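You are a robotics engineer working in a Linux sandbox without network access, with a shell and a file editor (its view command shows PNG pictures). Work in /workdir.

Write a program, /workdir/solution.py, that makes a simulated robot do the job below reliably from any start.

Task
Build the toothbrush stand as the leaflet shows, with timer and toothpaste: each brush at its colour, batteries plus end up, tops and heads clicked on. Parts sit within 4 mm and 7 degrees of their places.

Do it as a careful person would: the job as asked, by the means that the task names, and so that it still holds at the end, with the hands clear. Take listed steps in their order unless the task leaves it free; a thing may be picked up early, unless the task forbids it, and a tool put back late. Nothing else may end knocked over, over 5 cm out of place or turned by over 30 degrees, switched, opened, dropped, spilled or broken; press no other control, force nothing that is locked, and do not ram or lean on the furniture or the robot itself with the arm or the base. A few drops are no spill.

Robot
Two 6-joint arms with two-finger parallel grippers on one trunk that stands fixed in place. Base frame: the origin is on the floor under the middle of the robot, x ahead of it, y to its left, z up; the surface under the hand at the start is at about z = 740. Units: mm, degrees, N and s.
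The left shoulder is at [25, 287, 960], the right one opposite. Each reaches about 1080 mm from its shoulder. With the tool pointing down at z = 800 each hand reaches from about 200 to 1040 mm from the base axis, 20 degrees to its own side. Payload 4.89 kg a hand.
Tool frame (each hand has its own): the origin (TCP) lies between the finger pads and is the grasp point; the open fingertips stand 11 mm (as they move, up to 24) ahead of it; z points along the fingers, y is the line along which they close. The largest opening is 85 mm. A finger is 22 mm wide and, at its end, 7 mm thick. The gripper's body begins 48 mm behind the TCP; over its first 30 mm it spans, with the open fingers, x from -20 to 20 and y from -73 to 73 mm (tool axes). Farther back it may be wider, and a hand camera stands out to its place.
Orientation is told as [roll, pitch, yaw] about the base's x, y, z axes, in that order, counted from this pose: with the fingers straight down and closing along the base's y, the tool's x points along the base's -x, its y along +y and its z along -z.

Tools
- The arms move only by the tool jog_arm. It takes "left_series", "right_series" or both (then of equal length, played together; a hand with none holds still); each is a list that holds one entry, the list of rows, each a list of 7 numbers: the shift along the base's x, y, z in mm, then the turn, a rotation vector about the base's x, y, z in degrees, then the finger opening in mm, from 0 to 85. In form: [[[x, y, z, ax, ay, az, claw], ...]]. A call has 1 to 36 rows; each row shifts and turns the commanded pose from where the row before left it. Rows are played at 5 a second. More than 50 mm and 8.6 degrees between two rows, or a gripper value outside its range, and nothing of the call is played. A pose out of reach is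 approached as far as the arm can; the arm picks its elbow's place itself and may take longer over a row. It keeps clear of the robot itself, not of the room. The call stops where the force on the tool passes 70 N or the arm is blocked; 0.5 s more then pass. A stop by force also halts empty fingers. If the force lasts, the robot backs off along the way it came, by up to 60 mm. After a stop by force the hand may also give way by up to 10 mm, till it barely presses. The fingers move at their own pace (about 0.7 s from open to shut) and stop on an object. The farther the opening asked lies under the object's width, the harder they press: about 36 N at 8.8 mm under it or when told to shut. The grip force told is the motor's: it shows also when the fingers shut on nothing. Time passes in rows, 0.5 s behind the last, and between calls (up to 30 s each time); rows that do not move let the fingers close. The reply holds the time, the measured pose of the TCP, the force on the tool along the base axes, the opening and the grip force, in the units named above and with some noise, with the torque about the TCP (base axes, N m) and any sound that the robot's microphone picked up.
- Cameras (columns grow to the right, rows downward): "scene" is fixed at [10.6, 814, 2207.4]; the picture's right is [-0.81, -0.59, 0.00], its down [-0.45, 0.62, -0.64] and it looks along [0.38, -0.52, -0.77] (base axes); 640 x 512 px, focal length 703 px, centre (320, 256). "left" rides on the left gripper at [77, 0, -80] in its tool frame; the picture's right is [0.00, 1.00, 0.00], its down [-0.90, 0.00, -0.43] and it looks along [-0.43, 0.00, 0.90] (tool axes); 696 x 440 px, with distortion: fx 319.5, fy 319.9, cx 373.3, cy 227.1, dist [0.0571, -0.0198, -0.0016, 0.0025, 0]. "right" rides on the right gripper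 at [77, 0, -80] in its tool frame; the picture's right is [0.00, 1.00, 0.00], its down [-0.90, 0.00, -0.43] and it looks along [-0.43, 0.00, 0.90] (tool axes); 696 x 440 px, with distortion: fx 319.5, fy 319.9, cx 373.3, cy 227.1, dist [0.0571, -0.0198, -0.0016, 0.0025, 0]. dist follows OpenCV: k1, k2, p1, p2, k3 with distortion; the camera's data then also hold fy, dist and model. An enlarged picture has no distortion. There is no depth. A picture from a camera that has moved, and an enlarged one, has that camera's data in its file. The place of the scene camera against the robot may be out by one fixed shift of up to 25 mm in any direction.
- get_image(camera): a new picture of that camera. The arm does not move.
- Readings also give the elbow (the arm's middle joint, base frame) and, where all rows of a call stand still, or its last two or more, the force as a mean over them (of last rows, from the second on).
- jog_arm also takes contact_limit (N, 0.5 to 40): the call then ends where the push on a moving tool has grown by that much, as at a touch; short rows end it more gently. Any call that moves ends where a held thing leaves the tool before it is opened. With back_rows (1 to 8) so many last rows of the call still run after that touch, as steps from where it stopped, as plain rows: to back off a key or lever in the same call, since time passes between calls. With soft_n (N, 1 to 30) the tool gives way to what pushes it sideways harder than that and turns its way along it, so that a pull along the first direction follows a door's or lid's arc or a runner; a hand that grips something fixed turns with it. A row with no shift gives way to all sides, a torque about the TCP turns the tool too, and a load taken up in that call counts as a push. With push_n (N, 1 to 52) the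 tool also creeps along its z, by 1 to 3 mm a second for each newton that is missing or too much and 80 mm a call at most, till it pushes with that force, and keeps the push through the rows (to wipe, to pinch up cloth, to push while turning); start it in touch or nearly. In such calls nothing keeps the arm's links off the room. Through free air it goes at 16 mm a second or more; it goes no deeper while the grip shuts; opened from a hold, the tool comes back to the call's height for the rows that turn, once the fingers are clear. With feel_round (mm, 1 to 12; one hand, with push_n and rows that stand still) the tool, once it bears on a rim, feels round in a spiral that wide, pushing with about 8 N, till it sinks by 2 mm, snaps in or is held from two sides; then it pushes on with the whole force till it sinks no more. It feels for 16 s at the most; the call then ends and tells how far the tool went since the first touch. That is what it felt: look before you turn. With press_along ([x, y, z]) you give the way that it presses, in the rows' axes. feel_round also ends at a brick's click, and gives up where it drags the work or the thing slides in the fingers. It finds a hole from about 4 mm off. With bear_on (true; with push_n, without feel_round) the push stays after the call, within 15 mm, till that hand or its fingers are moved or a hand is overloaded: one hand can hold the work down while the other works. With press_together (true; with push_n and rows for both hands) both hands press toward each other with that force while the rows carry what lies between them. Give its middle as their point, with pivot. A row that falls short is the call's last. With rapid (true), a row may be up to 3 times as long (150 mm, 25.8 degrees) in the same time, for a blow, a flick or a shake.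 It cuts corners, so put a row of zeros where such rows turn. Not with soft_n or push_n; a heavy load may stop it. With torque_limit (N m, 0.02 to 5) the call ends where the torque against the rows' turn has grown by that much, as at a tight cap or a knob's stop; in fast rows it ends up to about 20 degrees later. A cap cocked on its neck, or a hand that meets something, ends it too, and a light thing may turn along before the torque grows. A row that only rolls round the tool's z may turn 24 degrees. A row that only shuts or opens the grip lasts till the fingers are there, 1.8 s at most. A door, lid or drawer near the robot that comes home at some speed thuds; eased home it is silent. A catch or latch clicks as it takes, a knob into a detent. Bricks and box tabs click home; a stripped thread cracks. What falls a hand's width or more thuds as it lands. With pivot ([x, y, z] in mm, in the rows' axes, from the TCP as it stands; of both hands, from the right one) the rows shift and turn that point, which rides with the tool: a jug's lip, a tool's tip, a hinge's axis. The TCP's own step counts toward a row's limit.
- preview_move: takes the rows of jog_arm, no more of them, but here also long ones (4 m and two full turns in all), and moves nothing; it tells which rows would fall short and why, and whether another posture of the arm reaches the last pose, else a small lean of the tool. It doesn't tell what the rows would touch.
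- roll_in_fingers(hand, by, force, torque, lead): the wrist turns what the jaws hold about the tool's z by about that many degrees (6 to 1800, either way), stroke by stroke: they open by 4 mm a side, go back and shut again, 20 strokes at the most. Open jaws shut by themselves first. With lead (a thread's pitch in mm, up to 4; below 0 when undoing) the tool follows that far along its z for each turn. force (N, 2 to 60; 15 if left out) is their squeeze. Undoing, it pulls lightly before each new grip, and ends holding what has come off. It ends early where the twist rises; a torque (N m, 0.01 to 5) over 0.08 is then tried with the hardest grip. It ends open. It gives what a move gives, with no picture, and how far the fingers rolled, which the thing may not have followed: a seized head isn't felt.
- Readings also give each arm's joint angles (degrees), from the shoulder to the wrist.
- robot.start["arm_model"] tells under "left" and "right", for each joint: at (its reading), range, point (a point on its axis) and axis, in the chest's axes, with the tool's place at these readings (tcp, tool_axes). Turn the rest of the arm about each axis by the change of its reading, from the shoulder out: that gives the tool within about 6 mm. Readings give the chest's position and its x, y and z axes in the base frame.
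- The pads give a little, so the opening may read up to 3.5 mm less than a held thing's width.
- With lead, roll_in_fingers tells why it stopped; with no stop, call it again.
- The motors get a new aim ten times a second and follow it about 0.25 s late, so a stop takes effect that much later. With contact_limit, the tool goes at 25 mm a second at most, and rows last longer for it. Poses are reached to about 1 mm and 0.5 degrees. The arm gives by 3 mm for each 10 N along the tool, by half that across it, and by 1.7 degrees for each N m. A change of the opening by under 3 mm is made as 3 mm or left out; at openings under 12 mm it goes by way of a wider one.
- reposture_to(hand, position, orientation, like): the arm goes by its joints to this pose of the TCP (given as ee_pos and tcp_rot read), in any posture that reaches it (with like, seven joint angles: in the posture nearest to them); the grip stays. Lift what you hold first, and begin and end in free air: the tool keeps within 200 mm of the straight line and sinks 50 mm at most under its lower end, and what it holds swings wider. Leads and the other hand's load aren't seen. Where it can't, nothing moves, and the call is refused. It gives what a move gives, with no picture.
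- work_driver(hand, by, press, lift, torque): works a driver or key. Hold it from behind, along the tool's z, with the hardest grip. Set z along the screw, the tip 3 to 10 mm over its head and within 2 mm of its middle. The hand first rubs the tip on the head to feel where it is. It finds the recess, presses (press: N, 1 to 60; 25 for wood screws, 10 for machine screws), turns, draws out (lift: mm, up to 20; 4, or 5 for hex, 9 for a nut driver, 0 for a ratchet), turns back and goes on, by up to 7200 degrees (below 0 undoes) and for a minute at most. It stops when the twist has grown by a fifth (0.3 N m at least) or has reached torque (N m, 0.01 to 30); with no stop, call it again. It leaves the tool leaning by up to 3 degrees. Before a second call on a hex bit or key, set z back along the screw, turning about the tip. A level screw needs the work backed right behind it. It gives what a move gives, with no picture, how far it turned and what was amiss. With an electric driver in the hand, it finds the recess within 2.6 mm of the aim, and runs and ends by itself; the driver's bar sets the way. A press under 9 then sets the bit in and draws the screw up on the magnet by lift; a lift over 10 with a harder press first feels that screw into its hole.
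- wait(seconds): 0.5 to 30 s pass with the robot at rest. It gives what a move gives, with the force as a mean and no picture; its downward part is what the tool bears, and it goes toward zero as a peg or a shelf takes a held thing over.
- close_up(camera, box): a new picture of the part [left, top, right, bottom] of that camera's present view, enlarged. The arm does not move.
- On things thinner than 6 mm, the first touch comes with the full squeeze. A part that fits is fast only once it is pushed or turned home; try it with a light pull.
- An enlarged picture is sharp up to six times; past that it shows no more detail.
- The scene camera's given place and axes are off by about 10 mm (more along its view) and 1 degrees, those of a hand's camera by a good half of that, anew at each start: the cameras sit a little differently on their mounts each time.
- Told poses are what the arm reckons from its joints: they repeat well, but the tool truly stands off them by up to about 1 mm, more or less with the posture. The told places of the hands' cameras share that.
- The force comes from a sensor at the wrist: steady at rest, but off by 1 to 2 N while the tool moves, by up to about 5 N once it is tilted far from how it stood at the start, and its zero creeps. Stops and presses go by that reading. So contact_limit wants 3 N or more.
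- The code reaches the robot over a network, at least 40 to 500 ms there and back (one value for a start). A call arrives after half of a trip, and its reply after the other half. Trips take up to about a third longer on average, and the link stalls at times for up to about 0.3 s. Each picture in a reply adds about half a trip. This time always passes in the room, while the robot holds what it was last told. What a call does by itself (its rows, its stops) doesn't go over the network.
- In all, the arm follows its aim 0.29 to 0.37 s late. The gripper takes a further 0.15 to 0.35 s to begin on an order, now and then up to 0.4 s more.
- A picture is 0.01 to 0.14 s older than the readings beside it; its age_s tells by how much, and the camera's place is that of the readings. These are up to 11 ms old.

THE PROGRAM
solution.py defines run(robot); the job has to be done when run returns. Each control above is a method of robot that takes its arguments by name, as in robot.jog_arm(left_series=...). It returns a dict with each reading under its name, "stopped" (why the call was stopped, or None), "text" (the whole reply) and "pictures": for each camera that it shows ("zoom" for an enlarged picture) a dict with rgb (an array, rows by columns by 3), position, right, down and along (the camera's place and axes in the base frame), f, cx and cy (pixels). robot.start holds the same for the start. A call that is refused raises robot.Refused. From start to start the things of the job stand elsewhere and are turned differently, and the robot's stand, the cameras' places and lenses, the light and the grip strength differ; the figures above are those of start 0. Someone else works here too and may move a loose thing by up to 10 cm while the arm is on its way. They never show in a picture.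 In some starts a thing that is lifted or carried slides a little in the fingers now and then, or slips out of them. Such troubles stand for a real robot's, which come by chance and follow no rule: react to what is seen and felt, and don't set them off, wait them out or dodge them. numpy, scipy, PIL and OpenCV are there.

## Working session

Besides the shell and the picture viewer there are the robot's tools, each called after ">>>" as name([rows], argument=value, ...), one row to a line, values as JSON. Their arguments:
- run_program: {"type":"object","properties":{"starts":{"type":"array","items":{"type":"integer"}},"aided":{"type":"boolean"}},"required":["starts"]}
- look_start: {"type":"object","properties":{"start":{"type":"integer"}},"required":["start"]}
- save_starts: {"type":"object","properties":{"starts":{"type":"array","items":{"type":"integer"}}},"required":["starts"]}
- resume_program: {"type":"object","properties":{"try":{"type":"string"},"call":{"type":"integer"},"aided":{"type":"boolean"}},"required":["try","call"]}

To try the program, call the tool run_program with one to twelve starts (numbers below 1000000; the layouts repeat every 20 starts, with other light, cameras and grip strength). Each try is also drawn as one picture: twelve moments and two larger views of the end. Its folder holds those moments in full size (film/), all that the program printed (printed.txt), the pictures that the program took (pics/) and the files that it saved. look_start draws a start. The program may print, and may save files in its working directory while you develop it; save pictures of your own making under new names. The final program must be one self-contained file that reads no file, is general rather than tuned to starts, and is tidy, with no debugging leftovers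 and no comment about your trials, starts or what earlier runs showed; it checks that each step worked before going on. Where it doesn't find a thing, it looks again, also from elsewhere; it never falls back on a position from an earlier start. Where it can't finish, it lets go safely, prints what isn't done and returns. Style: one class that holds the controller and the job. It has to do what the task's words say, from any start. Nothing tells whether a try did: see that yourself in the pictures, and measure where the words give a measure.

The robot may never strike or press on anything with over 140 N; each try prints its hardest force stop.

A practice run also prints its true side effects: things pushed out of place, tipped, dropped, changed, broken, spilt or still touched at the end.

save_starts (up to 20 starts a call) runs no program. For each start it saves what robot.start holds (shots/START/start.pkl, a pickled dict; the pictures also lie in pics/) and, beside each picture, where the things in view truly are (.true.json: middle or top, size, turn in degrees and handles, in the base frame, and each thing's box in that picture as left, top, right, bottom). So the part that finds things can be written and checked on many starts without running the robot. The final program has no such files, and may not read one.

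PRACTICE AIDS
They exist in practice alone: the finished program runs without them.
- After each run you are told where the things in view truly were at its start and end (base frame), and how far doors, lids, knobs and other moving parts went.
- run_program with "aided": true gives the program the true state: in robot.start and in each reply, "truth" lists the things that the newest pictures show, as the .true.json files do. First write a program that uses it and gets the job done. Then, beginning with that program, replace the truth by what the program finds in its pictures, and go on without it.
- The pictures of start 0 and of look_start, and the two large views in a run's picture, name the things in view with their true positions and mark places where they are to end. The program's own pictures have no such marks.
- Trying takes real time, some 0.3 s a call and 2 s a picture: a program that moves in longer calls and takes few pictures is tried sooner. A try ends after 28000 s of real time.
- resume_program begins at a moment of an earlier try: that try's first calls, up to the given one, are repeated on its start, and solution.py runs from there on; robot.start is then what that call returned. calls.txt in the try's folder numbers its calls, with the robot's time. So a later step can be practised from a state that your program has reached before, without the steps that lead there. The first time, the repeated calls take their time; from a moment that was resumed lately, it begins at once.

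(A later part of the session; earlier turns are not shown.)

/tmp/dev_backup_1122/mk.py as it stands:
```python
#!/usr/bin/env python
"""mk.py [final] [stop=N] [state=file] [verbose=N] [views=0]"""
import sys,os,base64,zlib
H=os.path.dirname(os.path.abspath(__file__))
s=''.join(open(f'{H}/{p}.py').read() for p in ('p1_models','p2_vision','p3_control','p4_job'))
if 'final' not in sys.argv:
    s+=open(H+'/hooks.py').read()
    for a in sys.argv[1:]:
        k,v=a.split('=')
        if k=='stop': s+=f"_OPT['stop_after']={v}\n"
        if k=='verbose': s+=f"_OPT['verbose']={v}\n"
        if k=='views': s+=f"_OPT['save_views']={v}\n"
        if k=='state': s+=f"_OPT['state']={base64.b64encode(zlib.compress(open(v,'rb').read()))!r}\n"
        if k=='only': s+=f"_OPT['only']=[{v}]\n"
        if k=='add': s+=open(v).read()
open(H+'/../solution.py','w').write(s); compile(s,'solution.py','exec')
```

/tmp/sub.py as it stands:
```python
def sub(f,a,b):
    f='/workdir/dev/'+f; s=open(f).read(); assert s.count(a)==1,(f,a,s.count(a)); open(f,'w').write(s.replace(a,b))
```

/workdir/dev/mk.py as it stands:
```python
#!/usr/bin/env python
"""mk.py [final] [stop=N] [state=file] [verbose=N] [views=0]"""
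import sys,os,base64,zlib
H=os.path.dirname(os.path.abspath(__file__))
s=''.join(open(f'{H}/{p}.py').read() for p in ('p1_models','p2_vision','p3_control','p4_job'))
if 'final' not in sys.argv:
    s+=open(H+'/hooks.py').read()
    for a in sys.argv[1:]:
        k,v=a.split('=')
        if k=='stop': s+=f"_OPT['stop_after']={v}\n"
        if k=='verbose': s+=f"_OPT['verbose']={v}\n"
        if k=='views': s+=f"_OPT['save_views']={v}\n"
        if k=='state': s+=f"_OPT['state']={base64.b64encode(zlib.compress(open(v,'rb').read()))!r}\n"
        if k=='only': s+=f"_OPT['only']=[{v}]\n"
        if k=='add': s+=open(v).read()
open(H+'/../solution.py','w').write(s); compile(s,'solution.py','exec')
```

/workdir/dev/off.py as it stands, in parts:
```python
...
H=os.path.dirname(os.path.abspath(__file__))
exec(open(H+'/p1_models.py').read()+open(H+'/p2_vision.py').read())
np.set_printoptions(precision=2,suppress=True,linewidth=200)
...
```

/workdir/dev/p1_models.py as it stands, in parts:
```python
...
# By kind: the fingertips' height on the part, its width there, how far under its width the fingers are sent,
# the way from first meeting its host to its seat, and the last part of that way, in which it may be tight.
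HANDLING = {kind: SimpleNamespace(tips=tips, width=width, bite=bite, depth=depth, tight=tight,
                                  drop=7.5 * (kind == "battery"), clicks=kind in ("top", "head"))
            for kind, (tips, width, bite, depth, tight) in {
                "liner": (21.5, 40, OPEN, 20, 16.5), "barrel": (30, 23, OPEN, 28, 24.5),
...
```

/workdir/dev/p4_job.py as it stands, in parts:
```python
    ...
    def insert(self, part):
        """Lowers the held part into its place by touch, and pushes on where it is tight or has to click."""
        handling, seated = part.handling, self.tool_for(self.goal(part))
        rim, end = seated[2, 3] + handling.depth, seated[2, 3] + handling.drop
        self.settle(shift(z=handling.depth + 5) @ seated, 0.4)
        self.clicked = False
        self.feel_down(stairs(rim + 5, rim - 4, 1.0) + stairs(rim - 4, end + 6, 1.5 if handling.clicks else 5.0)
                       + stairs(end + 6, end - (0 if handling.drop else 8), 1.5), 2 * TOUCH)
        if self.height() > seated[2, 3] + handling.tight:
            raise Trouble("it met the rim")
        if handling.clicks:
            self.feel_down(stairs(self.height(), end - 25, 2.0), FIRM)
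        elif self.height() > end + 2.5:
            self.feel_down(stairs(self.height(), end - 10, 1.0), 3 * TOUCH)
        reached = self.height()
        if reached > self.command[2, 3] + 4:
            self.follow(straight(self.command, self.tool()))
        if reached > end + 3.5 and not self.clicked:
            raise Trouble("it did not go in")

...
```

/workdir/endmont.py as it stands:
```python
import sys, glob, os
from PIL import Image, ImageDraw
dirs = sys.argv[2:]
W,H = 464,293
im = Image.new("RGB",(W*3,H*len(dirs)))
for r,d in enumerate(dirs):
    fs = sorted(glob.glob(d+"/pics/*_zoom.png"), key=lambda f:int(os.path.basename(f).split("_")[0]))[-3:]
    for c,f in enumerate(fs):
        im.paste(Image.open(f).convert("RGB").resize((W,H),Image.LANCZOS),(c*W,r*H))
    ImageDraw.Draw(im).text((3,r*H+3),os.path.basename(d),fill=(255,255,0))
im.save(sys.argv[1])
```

```bash
cd /workdir/dev; cp ../solution.py /workdir/dev/solution_041.py.bak; python - <<'EOF'
exec(open('/tmp/sub.py').read())
sub('p1_models.py', '''                                  drop=7.5 * (kind == "battery"), clicks=kind in ("top", "head"))
''', '''                                  drop=7.5 * (kind == "battery"), clicks=kind in ("top", "head"),
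                                  doubt=10.0 if kind == "paste" else 3.5)
''')
sub('p1_models.py', '''# the way from first meeting its host to its seat, and the last part of that way, in which it may be tight.
''', '''# the way from first meeting its host to its seat, and the last part of that way, in which it may be tight.
# doubt is how far its height in the fingers may be misjudged: most for the paste, which is seen end on.
''')
sub('p4_job.py', 'if reached > end + 3.5 and not self.clicked:', 'if reached > end + handling.doubt and not self.clicked:')
EOF
python mk.py final; cd ..; diff solution.py dev/solution_041.py.bak; python -m py_compile solution.py && echo ok
cd dev; (nohup python full.py 0,1,2,3,4,5,6,7,8,9 11,12 1.0 > /tmp/fullA.txt 2>&1 &) ; (nohup python full.py 10,11,12,13,14,15,16,17,18,19 11,12 1.0 > /tmp/fullB.txt 2>&1 &); sleep 5; cat /tmp/h.py | head -20
```

```text
53d52
< # doubt is how far its height in the fingers may be misjudged: most for the paste, which is seen end on.
55,56c54
<                                   drop=7.5 * (kind == "battery"), clicks=kind in ("top", "head"),
<                                   doubt=10.0 if kind == "paste" else 3.5)
---
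>                                   drop=7.5 * (kind == "battery"), clicks=kind in ("top", "head"))
1529c1527
<         if reached > end + handling.doubt and not self.clicked:
---
>         if reached > end + 3.5 and not self.clicked:
ok
exec(open('/workdir/dev/offb.py').read().replace("os.path.dirname(os.path.abspath(__file__))","'/workdir/dev'"))
```

>>> run_program(starts=[208,209,210,211,212,213,214,215])

```text
start 208: the program ran to its end; ended at 1197 s after 624 calls; force stops 0; side effects: none; picture: runs/042_start208/film.png
truly, at the start (base frame, mm): stone stand middle [537.0, 38.0, 753.0], turned -85.0 degrees; white liner middle [419.0, -182.0, 756.0], turned 92.0 degrees; red brush barrel middle [488.0, 253.0, 769.0], turned 170.0 degrees; brush battery middle [692.0, 362.0, 765.0], turned 166.0 degrees; yellow brush barrel middle [579.0, 484.0, 769.0], turned 122.0 degrees; brush battery middle [533.0, 391.0, 765.0], turned -143.0 degrees; green brush barrel middle [417.0, 172.0, 769.0], turned 106.0 degrees; brush battery middle [449.0, 391.0, 765.0], turned -159.0 degrees; blue brush barrel middle [663.0, 202.0, 769.0], turned -25.0 degrees; brush battery middle [656.0, -36.0, 765.0], turned 57.0 degrees; sand timer middle [401.0, 111.0, 782.0], turned -84.0 degrees; mint toothpaste middle [362.0, -233.0, 800.0], turned -81.0 degrees; red motor top middle [538.0, -315.0, 751.0], turned 170.0 degrees; red brush head middle [621.0, -345.0, 789.0], turned -91.0 degrees; yellow motor top middle [522.0, -457.0, 751.0], turned -41.0 degrees; yellow brush head middle [622.0, -301.0, 789.0], turned -91.0 degrees
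truly, at the end (base frame, mm): stone stand middle [537.0, 38.0, 753.0], turned -85.0 degrees; white liner middle [537.0, 38.0, 762.0], turned 95.0 degrees; red brush barrel middle [530.0, 121.0, 779.0], turned -154.0 degrees; brush battery middle [539.0, 10.0, 795.0], turned 171.0 degrees; yellow brush barrel middle [534.0, 66.0, 779.0], turned 84.0 degrees; brush battery middle [530.0, 120.0, 795.0], turned -125.0 degrees; green brush barrel middle [539.0, 10.0, 779.0], turned 37.0 degrees; brush battery middle [535.0, 66.0, 795.0], turned -161.0 degrees; blue brush barrel middle [544.0, -44.0, 779.0], turned -64.0 degrees; brush battery middle [544.0, -44.0, 795.0], turned 58.0 degrees; sand timer middle [525.0, 180.0, 788.0], turned -139.0 degrees; mint toothpaste middle [548.0, -105.0, 806.0], turned -87.0 degrees; red motor top middle [530.0, 121.0, 842.0], turned -15.0 degrees; red brush head middle [527.0, 121.0, 902.0], turned -86.0 degrees; yellow motor top middle [534.0, 66.0, 842.0], turned -95.0 degrees; yellow brush head middle [532.0, 65.0, 902.0], turned -85.0 degrees
the red top: it slipped out of the fingers
The stand is complete.

start 209: the program ran to its end; ended at 1157 s after 583 calls; force stops 0; side effects: none; picture: runs/042_start209/film.png
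truly, at the start (base frame, mm): stone stand middle [543.0, -5.0, 753.0], turned -90.0 degrees; white liner middle [425.0, -81.0, 756.0], turned -69.0 degrees; red brush barrel middle [687.0, 175.0, 769.0], turned -66.0 degrees; brush battery middle [552.0, 234.0, 765.0], turned 136.0 degrees; yellow brush barrel middle [514.0, 311.0, 769.0], turned -27.0 degrees; brush battery middle [691.0, -8.0, 765.0], turned 59.0 degrees; green brush barrel middle [449.0, 206.0, 769.0], turned -114.0 degrees; brush battery middle [614.0, 75.0, 765.0], turned -4.0 degrees; blue brush barrel middle [533.0, 453.0, 769.0], turned -12.0 degrees; brush battery middle [762.0, 353.0, 765.0], turned 127.0 degrees; sand timer middle [367.0, 236.0, 782.0], turned 177.0 degrees; mint toothpaste middle [394.0, -347.0, 800.0], turned 171.0 degrees; red motor top middle [595.0, -316.0, 751.0], turned -106.0 degrees; red brush head middle [660.0, -418.0, 789.0], turned -89.0 degrees; yellow motor top middle [464.0, -493.0, 751.0], turned -40.0 degrees; yellow brush head middle [659.0, -374.0, 789.0], turned -89.0 degrees
truly, at the end (base frame, mm): stone stand middle [543.0, -5.0, 753.0], turned -90.0 degrees; white liner middle [542.0, -5.0, 762.0], turned 90.0 degrees; red brush barrel middle [543.0, 77.0, 779.0], turned -65.0 degrees; brush battery middle [543.0, -32.0, 795.0], turned 135.0 degrees; yellow brush barrel middle [543.0, 23.0, 779.0], turned -71.0 degrees; brush battery middle [543.0, -87.0, 795.0], turned 61.0 degrees; green brush barrel middle [543.0, -33.0, 779.0], turned -157.0 degrees; brush battery middle [543.0, 78.0, 795.0], turned -8.0 degrees; blue brush barrel middle [542.0, -87.0, 779.0], turned 36.0 degrees; brush battery middle [543.0, 23.0, 795.0], turned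 140.0 degrees; sand timer middle [544.0, 138.0, 788.0], turned 117.0 degrees; mint toothpaste middle [544.0, -148.0, 806.0], turned -88.0 degrees; red motor top middle [543.0, 77.0, 842.0], turned -150.0 degrees; red brush head middle [540.0, 78.0, 902.0], turned -91.0 degrees; yellow motor top middle [543.0, 23.0, 842.0], turned 170.0 degrees; yellow brush head middle [540.0, 23.0, 902.0], turned -90.0 degrees
the liner: it is not seen in the fingers
the liner: it is not seen in the fingers
The stand is complete.

start 210: the program ran to its end; ended at 1076 s after 533 calls; force stops 0; side effects: none; picture: runs/042_start210/film.png
truly, at the start (base frame, mm): stone stand middle [548.0, 7.0, 753.0], turned -102.0 degrees; white liner middle [406.0, -25.0, 756.0], turned -99.0 degrees; red brush barrel middle [682.0, 181.0, 769.0], turned -103.0 degrees; brush battery middle [480.0, 340.0, 765.0], turned -123.0 degrees; yellow brush barrel middle [342.0, 210.0, 769.0], turned 1.0 degrees; brush battery middle [690.0, -20.0, 765.0], turned 30.0 degrees; green brush barrel middle [503.0, 261.0, 769.0], turned 25.0 degrees; brush battery middle [404.0, 314.0, 765.0], turned -169.0 degrees; blue brush barrel middle [670.0, 42.0, 769.0], turned -104.0 degrees; brush battery middle [441.0, 195.0, 765.0], turned 96.0 degrees; sand timer middle [318.0, 108.0, 782.0], turned -120.0 degrees; mint toothpaste middle [390.0, -217.0, 800.0], turned 130.0 degrees; red motor top middle [381.0, -330.0, 751.0], turned -72.0 degrees; red brush head middle [609.0, -395.0, 789.0], turned -119.0 degrees; yellow motor top middle [487.0, -501.0, 751.0], turned -144.0 degrees; yellow brush head middle [630.0, -356.0, 789.0], turned -119.0 degrees
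truly, at the end (base frame, mm): stone stand middle [548.0, 7.0, 753.0], turned -102.0 degrees; white liner middle [548.0, 7.0, 762.0], turned -102.0 degrees; red brush barrel middle [565.0, 87.0, 779.0], turned -99.0 degrees; yellow brush barrel middle [553.0, 33.0, 779.0], turned 35.0 degrees; brush battery middle [565.0, 87.0, 795.0], turned 35.0 degrees; green brush barrel middle [543.0, -20.0, 779.0], turned 60.0 degrees; blue brush barrel middle [532.0, -74.0, 779.0], turned -70.0 degrees; sand timer middle [578.0, 147.0, 788.0], turned 168.0 degrees; mint toothpaste middle [518.0, -133.0, 806.0], turned 78.0 degrees; red motor top middle [565.0, 87.0, 842.0], turned 38.0 degrees; red brush head middle [563.0, 88.0, 902.0], turned -102.0 degrees; yellow motor top middle [553.0, 33.0, 842.0], turned -85.0 degrees; yellow brush head middle [551.0, 34.0, 902.0], turned -102.0 degrees; green motor top middle [543.0, -20.0, 842.0], turned 158.0 degrees; green brush head middle [540.0, -20.0, 902.0], turned -102.0 degrees; blue motor top middle [532.0, -74.0, 842.0], turned -85.0 degrees
The stand is complete.

start 211: the program ran to its end; ended at 1279 s after 560 calls; force stops 0; side effects: none; picture: runs/042_start211/film.png
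truly, at the start (base frame, mm): stone stand middle [632.0, -98.0, 753.0], turned -92.0 degrees; white liner middle [748.0, 45.0, 756.0], turned 92.0 degrees; red brush barrel middle [886.0, 401.0, 769.0], turned 97.0 degrees; brush battery middle [604.0, 167.0, 765.0], turned -134.0 degrees; yellow brush barrel middle [525.0, 17.0, 769.0], turned 95.0 degrees; brush battery middle [825.0, 51.0, 765.0], turned 161.0 degrees; green brush barrel middle [518.0, 263.0, 769.0], turned 25.0 degrees; brush battery middle [642.0, 311.0, 765.0], turned 155.0 degrees; blue brush barrel middle [513.0, 448.0, 769.0], turned -107.0 degrees; brush battery middle [831.0, 0.0, 765.0], turned -81.0 degrees; sand timer middle [518.0, 178.0, 782.0], turned -141.0 degrees; mint toothpaste middle [536.0, -243.0, 800.0], turned -121.0 degrees; red motor top middle [504.0, -379.0, 751.0], turned -167.0 degrees; red brush head middle [754.0, -473.0, 789.0], turned -95.0 degrees; yellow motor top middle [660.0, -495.0, 751.0], turned -108.0 degrees; yellow brush head middle [758.0, -430.0, 789.0], turned -95.0 degrees
truly, at the end (base frame, mm): stone stand middle [632.0, -98.0, 753.0], turned -92.0 degrees; white liner middle [632.0, -98.0, 762.0], turned 88.0 degrees; red brush barrel middle [635.0, -15.0, 779.0], turned 97.0 degrees; brush battery middle [636.0, -16.0, 795.0], turned -149.0 degrees; yellow brush barrel middle [633.0, -71.0, 779.0], turned 138.0 degrees; brush battery middle [633.0, -71.0, 795.0], turned -165.0 degrees; green brush barrel middle [630.0, -125.0, 779.0], turned 68.0 degrees; brush battery middle [630.0, -181.0, 795.0], turned 159.0 degrees; blue brush barrel middle [629.0, -181.0, 779.0], turned -64.0 degrees; brush battery middle [630.0, -126.0, 795.0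], turned -76.0 degrees; sand timer middle [638.0, 44.0, 788.0], turned 157.0 degrees; mint toothpaste middle [627.0, -242.0, 806.0], turned -93.0 degrees; red motor top middle [635.0, -15.0, 842.0], turned -45.0 degrees; red brush head middle [633.0, -15.0, 902.0], turned -92.0 degrees; yellow motor top middle [633.0, -71.0, 842.0], turned -137.0 degrees; yellow brush head middle [631.0, -71.0, 902.0], turned -92.0 degrees
The stand is complete.

start 212: the program ran to its end; ended at 1294 s after 562 calls; force stops 0; side effects: none; picture: runs/042_start212/film.png
truly, at the start (base frame, mm): stone stand middle [733.0, 8.0, 753.0], turned -84.0 degrees; white liner middle [539.0, -123.0, 756.0], turned 71.0 degrees; red brush barrel middle [580.0, 80.0, 769.0], turned 33.0 degrees; brush battery middle [649.0, 216.0, 765.0], turned 49.0 degrees; yellow brush barrel middle [542.0, 263.0, 769.0], turned -7.0 degrees; brush battery middle [744.0, 212.0, 765.0], turned 5.0 degrees; green brush barrel middle [667.0, 342.0, 769.0], turned -53.0 degrees; brush battery middle [751.0, 509.0, 765.0], turned 9.0 degrees; blue brush barrel middle [808.0, 250.0, 769.0], turned -167.0 degrees; brush battery middle [589.0, 422.0, 765.0], turned -22.0 degrees; sand timer middle [604.0, 216.0, 782.0], turned 124.0 degrees; mint toothpaste middle [476.0, -288.0, 800.0], turned -75.0 degrees; red motor top middle [515.0, -370.0, 751.0], turned -165.0 degrees; red brush head middle [773.0, -350.0, 789.0], turned -78.0 degrees; yellow motor top middle [566.0, -481.0, 751.0], turned 142.0 degrees; yellow brush head middle [763.0, -307.0, 789.0], turned -78.0 degrees
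truly, at the end (base frame, mm): stone stand middle [733.0, 8.0, 753.0], turned -84.0 degrees; white liner middle [733.0, 8.0, 762.0], turned 96.0 degrees; red brush barrel middle [725.0, 91.0, 779.0], turned 37.0 degrees; brush battery middle [731.0, 36.0, 795.0], turned -105.0 degrees; yellow brush barrel middle [731.0, 36.0, 779.0], turned -47.0 degrees; brush battery middle [742.0, -73.0, 795.0], turned 107.0 degrees; green brush barrel middle [737.0, -19.0, 779.0], turned -93.0 degrees; brush battery middle [725.0, 91.0, 795.0], turned 22.0 degrees; blue brush barrel middle [742.0, -73.0, 779.0], turned 155.0 degrees; brush battery middle [737.0, -19.0, 795.0], turned -6.0 degrees; sand timer middle [719.0, 151.0, 788.0], turned 70.0 degrees; mint toothpaste middle [748.0, -135.0, 806.0], turned -86.0 degrees; red motor top middle [725.0, 91.0, 842.0], turned 59.0 degrees; red brush head middle [723.0, 90.0, 902.0], turned -84.0 degrees; yellow motor top middle [731.0, 36.0, 842.0], turned -129.0 degrees; yellow brush head middle [728.0, 35.0, 902.0], turned -84.0 degrees
the red top: it is no longer there
The stand is complete.

start 213: the program ran to its end; ended at 1297 s after 651 calls; force stops 0; side effects: none; picture: runs/042_start213/film.png
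truly, at the start (base frame, mm): stone stand middle [467.0, -24.0, 753.0], turned -88.0 degrees; white liner middle [366.0, -34.0, 756.0], turned -96.0 degrees; red brush barrel middle [369.0, 113.0, 769.0], turned -37.0 degrees; brush battery middle [525.0, 199.0, 765.0], turned -40.0 degrees; yellow brush barrel middle [310.0, 164.0, 769.0], turned 10.0 degrees; brush battery middle [362.0, 153.0, 765.0], turned -85.0 degrees; green brush barrel middle [417.0, 331.0, 769.0], turned 140.0 degrees; brush battery middle [428.0, 243.0, 765.0], turned 21.0 degrees; blue brush barrel middle [590.0, 16.0, 769.0], turned 68.0 degrees; brush battery middle [465.0, 413.0, 765.0], turned 3.0 degrees; sand timer middle [306.0, 22.0, 782.0], turned 95.0 degrees; mint toothpaste middle [412.0, -249.0, 800.0], turned 31.0 degrees; red motor top middle [522.0, -388.0, 751.0], turned 177.0 degrees; red brush head middle [626.0, -454.0, 789.0], turned -87.0 degrees; yellow motor top middle [463.0, -546.0, 751.0], turned 67.0 degrees; yellow brush head middle [624.0, -410.0, 789.0], turned -87.0 degrees
truly, at the end (base frame, mm): stone stand middle [467.0, -24.0, 753.0], turned -88.0 degrees; white liner middle [466.0, -24.0, 762.0], turned -88.0 degrees; red brush barrel middle [463.0, 59.0, 779.0], turned -115.0 degrees; brush battery middle [464.0, 59.0, 795.0], turned -50.0 degrees; yellow brush barrel middle [466.0, 4.0, 779.0], turned -33.0 degrees; green brush barrel middle [467.0, -51.0, 779.0], turned 156.0 degrees; brush battery middle [468.0, -51.0, 795.0], turned 13.0 degrees; blue brush barrel middle [469.0, -106.0, 779.0], turned 25.0 degrees; brush battery middle [466.0, 4.0, 795.0], turned 14.0 degrees; sand timer middle [462.0, 119.0, 788.0], turned 130.0 degrees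; mint toothpaste middle [472.0, -168.0, 806.0], turned 91.0 degrees; red motor top middle [463.0, 59.0, 842.0], turned -155.0 degrees; red brush head middle [461.0, 59.0, 902.0], turned -88.0 degrees; yellow motor top middle [466.0, 4.0, 842.0], turned 172.0 degrees; yellow brush head middle [463.0, 4.0, 902.0], turned -88.0 degrees; green motor top middle [467.0, -51.0, 842.0], turned -133.0 degrees
the green barrel: it slipped out of the fingers
the red top: it is not where it was seen
The stand is complete.

start 214: the program ran to its end; ended at 1310 s after 629 calls; force stops 0; side effects: none; picture: runs/042_start214/film.png
truly, at the start (base frame, mm): stone stand middle [573.0, 47.0, 753.0], turned -96.0 degrees; white liner middle [440.0, -7.0, 756.0], turned -71.0 degrees; red brush barrel middle [469.0, 210.0, 769.0], turned 11.0 degrees; brush battery middle [384.0, 198.0, 765.0], turned -107.0 degrees; yellow brush barrel middle [613.0, 499.0, 769.0], turned 109.0 degrees; brush battery middle [392.0, 301.0, 765.0], turned 144.0 degrees; green brush barrel middle [513.0, 519.0, 769.0], turned -62.0 degrees; brush battery middle [661.0, 168.0, 765.0], turned 88.0 degrees; blue brush barrel middle [725.0, 440.0, 769.0], turned -74.0 degrees; brush battery middle [672.0, 204.0, 765.0], turned 17.0 degrees; sand timer middle [468.0, 315.0, 782.0], turned -11.0 degrees; mint toothpaste middle [377.0, -245.0, 800.0], turned 9.0 degrees; red motor top middle [488.0, -296.0, 751.0], turned -49.0 degrees; red brush head middle [673.0, -339.0, 789.0], turned -78.0 degrees; yellow motor top middle [471.0, -392.0, 751.0], turned 165.0 degrees; yellow brush head middle [664.0, -295.0, 789.0], turned -78.0 degrees
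truly, at the end (base frame, mm): stone stand middle [573.0, 47.0, 753.0], turned -96.0 degrees; white liner middle [573.0, 46.0, 762.0], turned -97.0 degrees; red brush barrel middle [582.0, 129.0, 779.0], turned 5.0 degrees; brush battery middle [576.0, 74.0, 795.0], turned -113.0 degrees; yellow brush barrel middle [576.0, 74.0, 779.0], turned 143.0 degrees; brush battery middle [563.0, -35.0, 795.0], turned 124.0 degrees; green brush barrel middle [570.0, 19.0, 779.0], turned -23.0 degrees; brush battery middle [582.0, 128.0, 795.0], turned -10.0 degrees; blue brush barrel middle [564.0, -35.0, 779.0], turned -35.0 degrees; brush battery middle [570.0, 19.0, 795.0], turned 7.0 degrees; sand timer middle [589.0, 188.0, 788.0], turned -78.0 degrees; mint toothpaste middle [556.0, -95.0, 806.0], turned 83.0 degrees; red motor top middle [582.0, 129.0, 842.0], turned -169.0 degrees; red brush head middle [579.0, 129.0, 902.0], turned -97.0 degrees; yellow motor top middle [576.0, 74.0, 842.0], turned 138.0 degrees; yellow brush head middle [573.0, 74.0, 902.0], turned -96.0 degrees
the yellow top: it slipped out of the fingers
the blue top: it slipped out of the fingers
The stand is complete.

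start 215: the program ran to its end; ended at 1157 s after 585 calls; force stops 0; side effects: none; picture: runs/042_start215/film.png
truly, at the start (base frame, mm): stone stand middle [571.0, 66.0, 753.0], turned -89.0 degrees; white liner middle [479.0, 45.0, 756.0], turned -89.0 degrees; red brush barrel middle [561.0, 419.0, 769.0], turned -178.0 degrees; brush battery middle [561.0, 379.0, 765.0], turned 76.0 degrees; yellow brush barrel middle [664.0, 97.0, 769.0], turned -87.0 degrees; brush battery middle [771.0, -31.0, 765.0], turned -10.0 degrees; green brush barrel middle [519.0, 373.0, 769.0], turned -128.0 degrees; brush battery middle [594.0, 325.0, 765.0], turned -121.0 degrees; blue brush barrel middle [745.0, 489.0, 769.0], turned 103.0 degrees; brush battery middle [775.0, 133.0, 765.0], turned -171.0 degrees; sand timer middle [417.0, 130.0, 782.0], turned 102.0 degrees; mint toothpaste middle [458.0, -120.0, 800.0], turned 155.0 degrees; red motor top middle [491.0, -232.0, 751.0], turned -97.0 degrees; red brush head middle [707.0, -257.0, 789.0], turned -89.0 degrees; yellow motor top middle [524.0, -372.0, 751.0], turned -10.0 degrees; yellow brush head middle [706.0, -213.0, 789.0], turned -89.0 degrees
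truly, at the end (base frame, mm): stone stand middle [571.0, 66.0, 753.0], turned -89.0 degrees; white liner middle [571.0, 66.0, 762.0], turned -90.0 degrees; red brush barrel middle [571.0, 149.0, 779.0], turned -103.0 degrees; brush battery middle [572.0, -17.0, 795.0], turned 77.0 degrees; yellow brush barrel middle [571.0, 94.0, 779.0], turned -131.0 degrees; brush battery middle [571.0, 149.0, 795.0], turned -18.0 degrees; green brush barrel middle [572.0, 39.0, 779.0], turned -171.0 degrees; brush battery middle [572.0, 39.0, 795.0], turned -119.0 degrees; blue brush barrel middle [572.0, -16.0, 779.0], turned 61.0 degrees; brush battery middle [571.0, 94.0, 795.0], turned -161.0 degrees; sand timer middle [570.0, 209.0, 788.0], turned 44.0 degrees; mint toothpaste middle [574.0, -77.0, 806.0], turned 89.0 degrees; red motor top middle [571.0, 149.0, 842.0], turned -135.0 degrees; red brush head middle [568.0, 149.0, 902.0], turned -90.0 degrees; yellow motor top middle [571.0, 94.0, 842.0], turned 136.0 degrees; yellow brush head middle [569.0, 94.0, 902.0], turned -89.0 degrees
the blue top: it is no longer there
The stand is complete.
```

```bash
cd /workdir; python endmont.py /tmp/e1.png runs/042_start20[89] runs/042_start21[01]; python endmont.py /tmp/e2.png runs/042_start21[2-5]; cat /tmp/fullA.txt /tmp/fullB.txt | cut -c1-200 | grep -c rows; grep -h FAIL /tmp/fullA.txt /tmp/fullB.txt | cut -c1-220; pgrep -fa full.py; ls runs/042_start209/pics/*.png | head -60 | xargs -n1 basename | tr '\n' ' '; sed -n 100,170p runs/042_start209/calls.txt | tr '\n' ';'
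```

```text
40
    FAIL 0 liner [ 548. -286.]  {'there is no room to take it': 10}
000_left.png 000_right.png 000_scene.png 005_zoom.png 009_zoom.png 012_zoom.png 016_zoom.png 021_zoom.png 025_zoom.png 028_zoom.png 032_zoom.png 036_zoom.png 040_zoom.png 044_zoom.png 048_zoom.png 051_zoom.png 055_zoom.png 059_zoom.png 062_zoom.png 068_zoom.png 072_zoom.png 076_zoom.png 080_zoom.png 083_zoom.png 087_zoom.png 092_zoom.png 096_zoom.png 102_zoom.png 107_zoom.png 111_zoom.png 121_zoom.png 125_zoom.png 128_zoom.png 132_zoom.png 135_zoom.png 141_zoom.png 148_zoom.png 151_zoom.png 154_zoom.png 160_zoom.png 168_zoom.png 171_zoom.png 174_zoom.png 180_zoom.png 187_zoom.png 190_zoom.png 193_zoom.png 199_zoom.png 207_zoom.png 210_zoom.png 213_zoom.png 220_zoom.png 228_zoom.png 232_zoom.png 235_zoom.png 240_zoom.png 250_zoom.png 253_zoom.png 256_zoom.png 262_zoom.png 100 196.0 s close_up;101 200.5 s jog_arm;102 201.6 s wait;103 201.8 s close_up;104 205.4 s jog_arm;105 206.5 s wait;106 206.7 s close_up;107 208.8 s jog_arm;108 209.9 s wait;109 210.1 s close_up;110 211.8 s jog_arm;111 213.8 s jog_arm;112 221.2 s jog_arm;113 222.3 s wait;114 222.4 s close_up;115 225.3 s jog_arm;116 229.8 s jog_arm;117 231.2 s jog_arm;118 232.4 s jog_arm;119 233.5 s wait;120 233.6 s close_up;121 238.6 s jog_arm;122 239.7 s wait;123 239.9 s close_up;124 241.8 s jog_arm;125 243.0 s wait;126 243.1 s close_up;127 245.6 s jog_arm;128 246.9 s jog_arm;129 251.0 s jog_arm;130 252.2 s wait;131 252.3 s close_up;132 254.3 s jog_arm;133 255.9 s jog_arm;134 260.7 s jog_arm;135 262.1 s jog_arm;136 263.5 s jog_arm;137 264.6 s wait;138 264.7 s close_up;139 267.9 s jog_arm;140 269.0 s wait;141 269.2 s close_up;142 271.1 s jog_arm;143 272.3 s wait;144 272.4 s close_up;145 274.9 s jog_arm;146 276.5 s jog_arm;147 283.0 s jog_arm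;148 284.1 s wait;149 284.2 s close_up;150 286.3 s jog_arm;151 291.3 s jog_arm;152 292.7 s jog_arm;153 294.1 s jog_arm;154 295.2 s wait;155 295.3 s close_up;156 298.7 s jog_arm;157 299.9 s wait;158 300.0 s close_up;159 302.0 s jog_arm;160 303.1 s wait;161 303.2 s close_up;162 305.7 s jog_arm;163 307.3 s jog_arm;164 312.9 s jog_arm;165 314.1 s wait;166 314.2 s close_up;167 316.2 s jog_arm;168 317.8 s jog_arm;169 322.8 s jog_arm;170 324.2 s jog_arm;
```

View /tmp/e1.png

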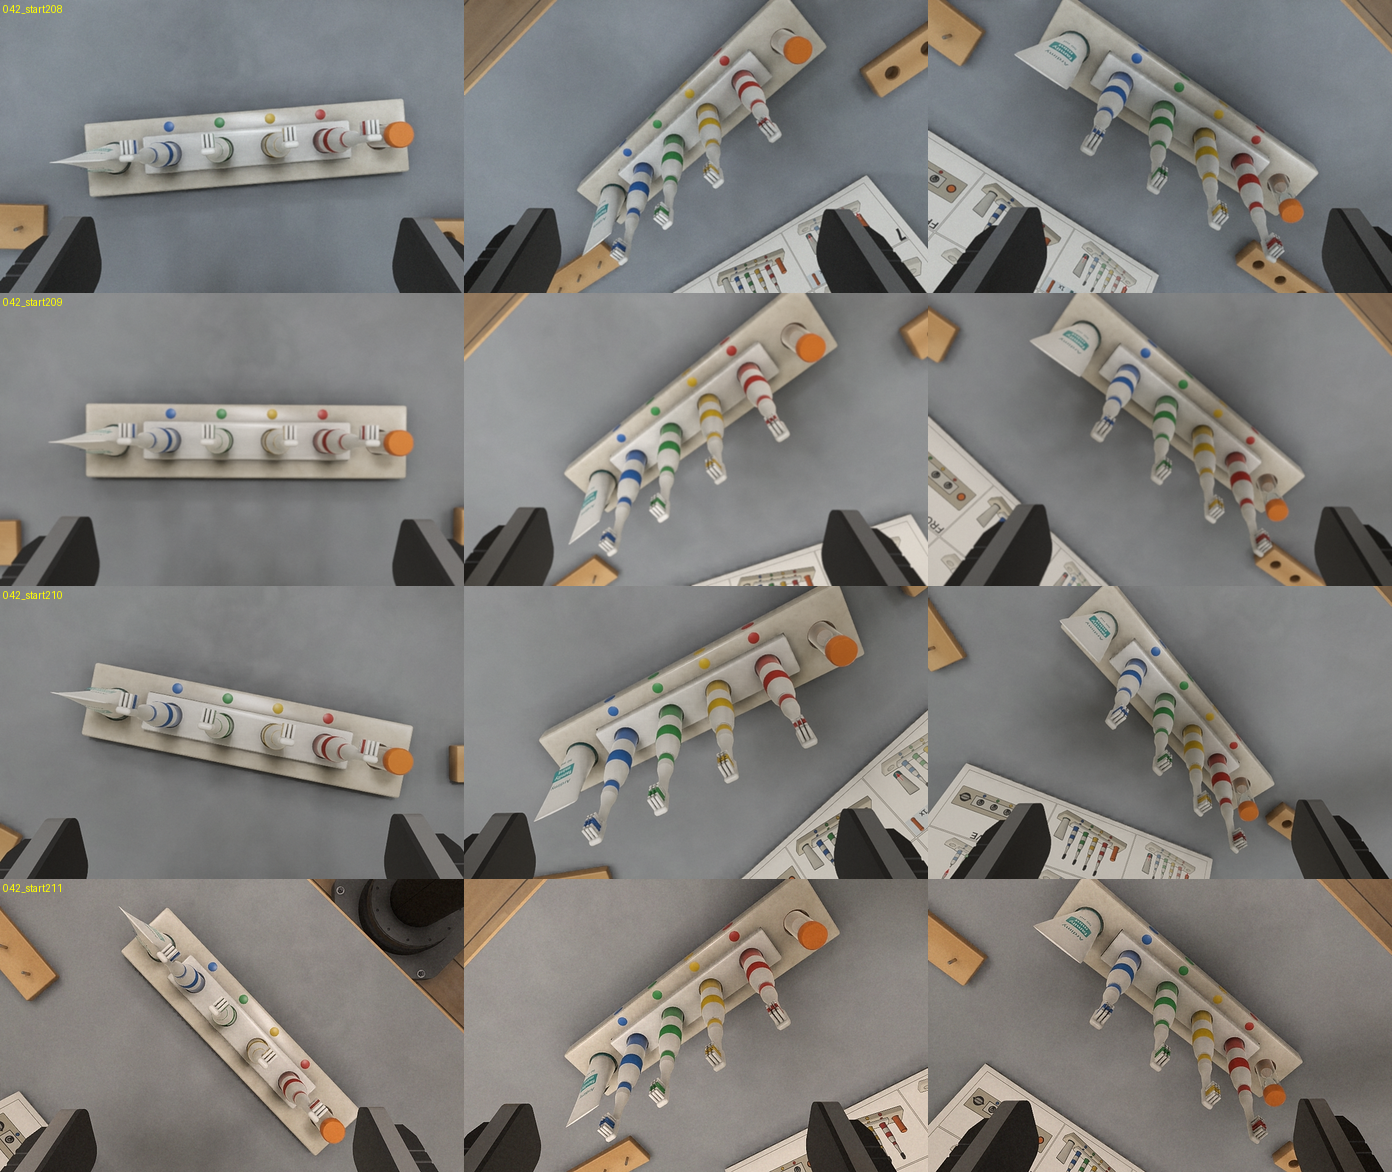

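View /tmp/e2.png

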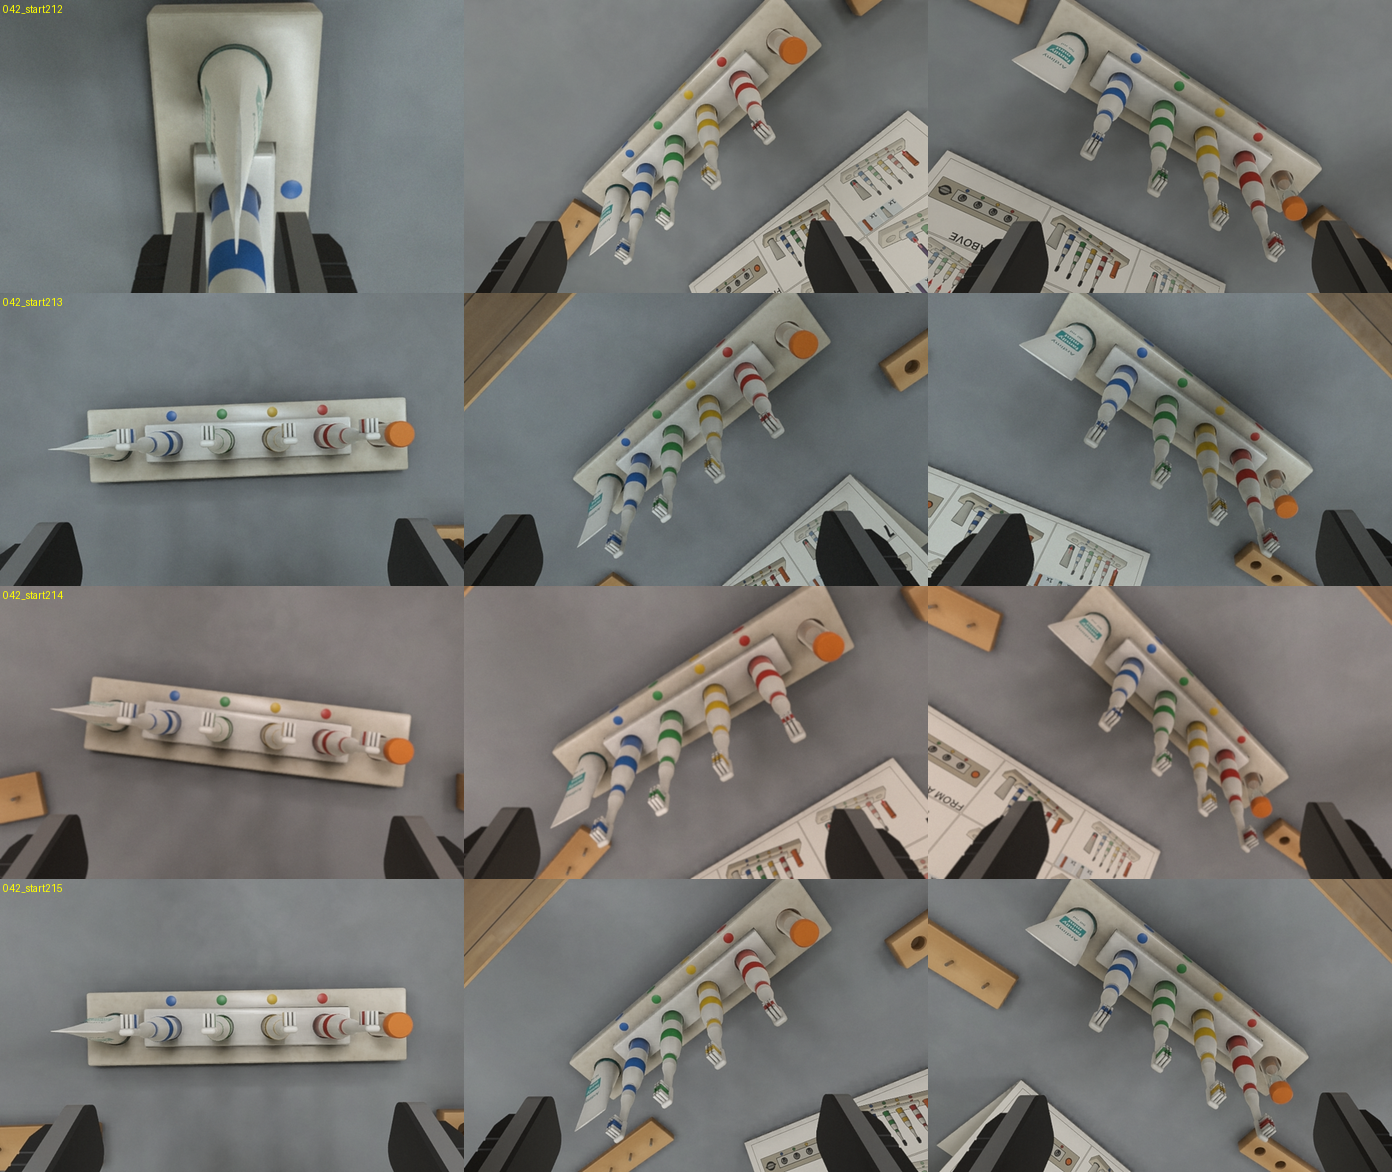

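```bash
cd /workdir; python - <<'EOF'
from PIL import Image, ImageDraw
names=['080','083','087','092','096','102','107','111']
W,H=464,293
im=Image.new('RGB',(W*3,H*3))
for i,n in enumerate(names+['121']):
    im.paste(Image.open(f'runs/042_start209/pics/{n}_zoom.png').convert('RGB').resize((W,H)),((i%3)*W,(i//3)*H))
    ImageDraw.Draw(im).text(((i%3)*W+3,(i//3)*H+3),n,fill=(255,255,0))
im.save('/tmp/m.png')
EOF
grep -h -B1 -A2 FAIL /tmp/fullA.txt /tmp/fullB.txt | cut -c1-200; grep -h '{' /tmp/fullA.txt /tmp/fullB.txt | cut -c1-200 | head -30; cat runs/042_start209/pics/087_zoom.json | head -c 600
```

```text
5 12 039_start165 rows 1971 39s 
    FAIL 0 liner [ 548. -286.]  {'there is no room to take it': 10}
6 11 037_start146 rows 1628 30s 
6 12 037_start146 rows 1690 35s 
    FAIL 0 liner [ 548. -286.]  {'there is no room to take it': 10}
     5 battery [749. 297.] l0 r0 {'the hand cannot get to its place with this grip': 1}
     14 head [ 764. -513.] r0 r0 {'the hand cannot get to its place with this grip': 1}
     5 battery [694. 402.] l0 r0 {'the hand cannot get to its place with this grip': 1}
     14 head [ 764. -513.] r0 r0 {'the hand cannot get to its place with this grip': 1}
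{"position": [510.8, 35.4, 1093.8], "right": [0.0021, 1.0, 0.0046], "down": [0.9957, -0.0025, 0.0924], "along": [0.0925, 0.0043, -0.9957], "f": 327.4, "cx": 375.2, "cy": 226.4, "age_s": 0.052}
```

View /tmp/m.png

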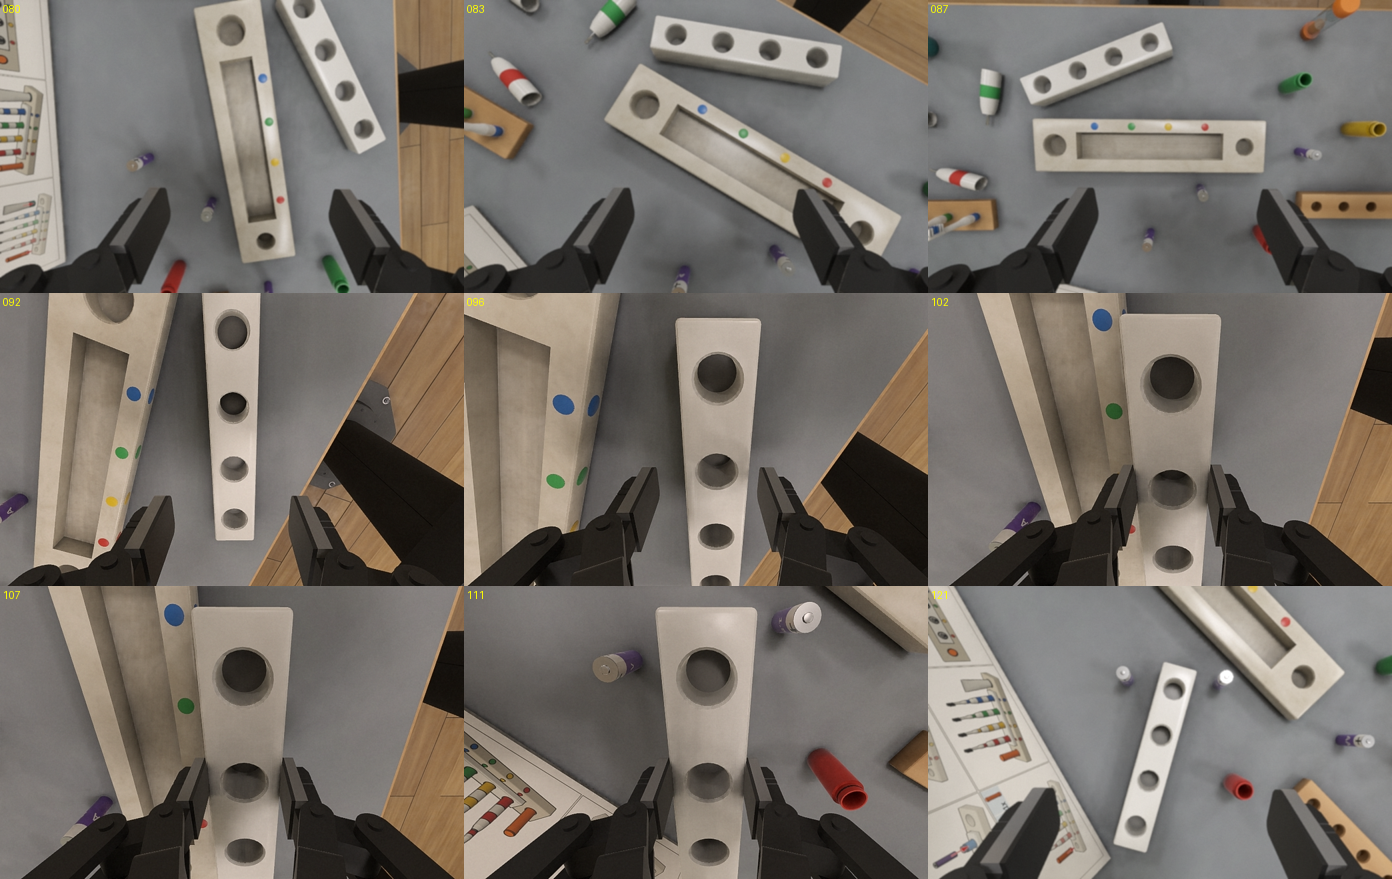

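```bash
cd /workdir/dev; cat hooks.py | head -90; python mk.py stop=1
```

```text
# ================= dev hooks (not part of the final program)
import pickle as _pk, time as _tm, base64 as _b64, traceback as _tb, zlib as _zl
np.set_printoptions(precision=2, suppress=True, linewidth=220)
_S = SimpleNamespace(b=None, n=0, calls=0, quiet=False)
_OPT = dict(save_views=True, stop_after=None, state=None, verbose=True)
class _Robot:
    def __init__(s, r): s.r = r; s.start = r.start; s.Refused = r.Refused; s.truth = r.start.get('truth')
    def __getattr__(s, name):
        def call(**kw):
            r = getattr(s.r, name)(**kw); _S.calls += 1
            if r.get('truth'): s.truth = r['truth']
            if name == 'jog_arm' and _OPT['verbose']:
                h = 'left' if 'left_series' in kw else 'right'; rows = np.array(kw[h + '_series'][0])
                opts = {k: v for k, v in kw.items() if not k.endswith('series')}
                known = ('left_', 'right_', 'chest', 'clock', 'left joints', 'right joints', 'stops so far', 'stopped', 'truth')
                extra = ' | '.join(l for l in r['text'].split('\n') if l.strip() and not l.startswith(known))[:200]
                if opts or r['stopped'] or extra or not rows[:, :6].any() or _OPT['verbose'] > 1:
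                    print(f"   #{_S.calls} t{r['clock']} {h[0]} n{len(rows)} d{rows[:, :3].sum(0)} {opts or ''} -> {r[h+'_ee_pos']} {r[h+'_tcp_rot']} F{r[h+'_force']} o{r[h+'_opening']}/{r[h+'_gripper_force']}", extra, (r['stopped'] or '')[:95])
            return r
        return call
def _dump(v): return dict(rgb=v.rgb, f=v.focal, cx=v.centre[0] + .5, cy=v.centre[1] + .5, tcp=v.tool[:3, 3], R=v.tool[:3, :3], opening=v.opening, hand=[h for h in HANDS if _S.b.cameras[h] is v.camera][0])
def _bare(t): return dict(kind=t.kind, colour=t.colour, pose=None if t.pose is None else t.pose.copy())
_fit = fit_edges
def fit_edges(views, thing, spread, pivot=None, others=(), reach=3.0):
    before = _bare(thing); share = _fit(views, thing, spread, pivot, others, reach)
    import sys; who = sys._getframe(1).f_code.co_name
    if who in ('match_stand', '<listcomp>', 'judge', 'measure_lying') or (who == 'measure_grip' and spread[2] > 2) or (who == 'confirm' and reach > 2) or not views: return share
    v = views[0]; im = np.ascontiguousarray(v.rgb[..., ::-1]).copy()
    for q in project(v, outline(v, thing, others)[0]): cv2.circle(im, tuple(np.round(q * 16).astype(int)), 9, (255, 0, 255), -1, cv2.LINE_AA, 4)
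    tag = f"f{_S.n:03d}_{who}_{thing.kind}_{thing.colour}"; _S.n += 1
    cv2.imwrite(tag + '.jpg', im, [1, 92])
    if _OPT['save_views']: _pk.dump(dict(view=_dump(v), mount=v.camera.mount, grey=v.camera.grey, before=before, after=_bare(thing), spread=spread, pivot=pivot, others=[_bare(o) for o in others], reach=reach), open(tag + '.pkl', 'wb'))
    d = difference(thing.pose, before['pose']); tr = ''
    cand = [t for t in _S.b.robot.truth or [] if thing.kind in t['name'] and (thing.colour not in COLOURS or thing.colour in t['name'])]
    if cand:
        t = min(cand, key=lambda t: np.linalg.norm(middle(thing) - t['centre'])); tr = f"vs truth {middle(thing) - t['centre']} yaw {bearing(thing.pose[:3,0]):.1f}/{t['yaw']} tilt {lean(thing.pose):.1f}/{t['tilt']}"
    print(f"  {tag} share {share:.2f} moved {d} at {thing.pose[:3,3]} {tr}")
    return share
_jb = measure_lying
def measure_lying(views, part, others):
    before = _bare(part); score = _jb(views, part, others)
    if _OPT['save_views']: _pk.dump(dict(views=[_dump(v) for v in views], state=_state(_S.b), before=before, index=[p is part for p in _S.b.parts].index(True), truth=_S.b.robot.truth), open(f'both_{_S.calls}.pkl', 'wb'))
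    print('  both ways', len(views), 'score %.2f' % score, 'flipped' if part.pose[:3, 2] @ before['pose'][:3, 2] < 0 else '', [round(end_mark(v, part), 2) for v in views]); return score
_cal = calibrate
def calibrate(views, stand):
    if _OPT['save_views']: _pk.dump(dict(views=[_dump(v) for v in views], stand=stand.pose, grey=views[0].camera.grey), open(f'cal_{_S.calls}.pkl', 'wb'))
    q = _cal(views, stand); m = difference(views[0].camera.mount, mount_pose(np.zeros(6)))
    print('  calibrate', len(views), 'q %.2f' % q, 'mount', m, 'stand', stand.pose[:3, 3], '%.2f' % bearing(stand.pose[:3, 0])); return q
def _state(b, full=False):
    return dict(cams={h: vars(c) for h, c in b.cameras.items()}, things=[(t.pose, t.fitted) for t in [b.stand, *b.parts]],
                rest={k: v for k, v in vars(b).items() if k not in ('robot', 'readings', 'arms', 'chest', 'cameras', 'stand', 'liner', 'parts', 'held', 'scenery')}, scenery=[_dump(v) for v in b.scenery] if full else [],
                held=[t is b.held for t in b.parts], arms=b.arms, chest=b.chest, pics={h: b.robot.start['pictures'][h] | dict(rgb=np.zeros((440, 696, 0))) for h in HANDS}, calls=_S.calls, n=_S.n, readings={k: v for k, v in b.readings.items() if k.startswith(HANDS + ('chest', 'clock'))})
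def _wrap(name, pre=None, post=None):
    f = getattr(StandBuilder, name)
    def g(s, *a, **k):
        if pre: pre(s, *a, **k)
        r = f(s, *a, **k)
        if post: post(s, r, *a, **k)
        return r
    setattr(StandBuilder, name, g)
def _pre_take(s, part):
    if _OPT['stop_after'] is not None and [p is part for p in s.parts].index(True) > _OPT['stop_after']: raise SystemExit
    print(f"== take {part.kind} {part.colour} call {_S.calls} t {s.readings['clock']} wall {_tm.time() - _S.t0:.0f}")
    _pk.dump(_state(s), open(f'state_{_S.calls}.pkl', 'wb'))
def _pre_search(s, views, wanted, *a, **k):
    if _OPT['save_views']: _pk.dump(dict(views=[_dump(v) for v in views], state=_state(s, True), wanted=[[p is w for p in s.parts].index(True) for w in wanted], truth=s.robot.start.get('truth'), now=s.robot.truth), open(f'search_{_S.calls}.pkl', 'wb'))
def _post_search(s, r, views, wanted, *a, **k):
    print('  found', '; '.join(f"{p.kind[:4]} {(p.colour or '')[:3]} " + ('NONE' if p.pose is None else f"{middle(p)[0]:.0f},{middle(p)[1]:.0f}" + ('L' if lean(p.pose) > 20 else '')) for p in wanted))
def _post_grip(s, r, view):
    print('  grip', r, apply(s.grip, [0, 0, 0]), 'axis', s.grip[:3, 2] * 57.3, 'x', s.grip[:3, 0] * 57.3, 'colour %.2f' % (likeness([view], moved(s.held, s.tool() @ s.grip), np.zeros((1, 3)))[0] if s.held.colour else 0))
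def _post_insert(s, r, part): print('  INSERT', part.kind, part.colour, 'left %.1f' % (s.height() - s.tool_for(s.goal(part))[2, 3] - part.handling.drop), s.clicked)
_wrap('insert', None, _post_insert)
_wrap('measure_grip', None, _post_grip); _wrap('take', _pre_take); _wrap('search', _pre_search, _post_search)
_place = StandBuilder.place
def _place2(s, part):
    if _OPT.get('only') and [p is part for p in s.parts].index(True) not in _OPT['only']: return True
    return _place(s, part)
StandBuilder.place = _place2
_inspect = StandBuilder.inspect
def _inspect2(s):
    if _OPT.get('only'): raise SystemExit
    _inspect(s)
StandBuilder.inspect = _inspect2
_survey = StandBuilder.survey
StandBuilder.survey = lambda s: _survey(s) if s.table_outline is None else None
_init = StandBuilder.__init__
def _init2(s, robot):
    st = _OPT['state'] and _pk.loads(_zl.decompress(_b64.b64decode(_OPT['state'])))
```

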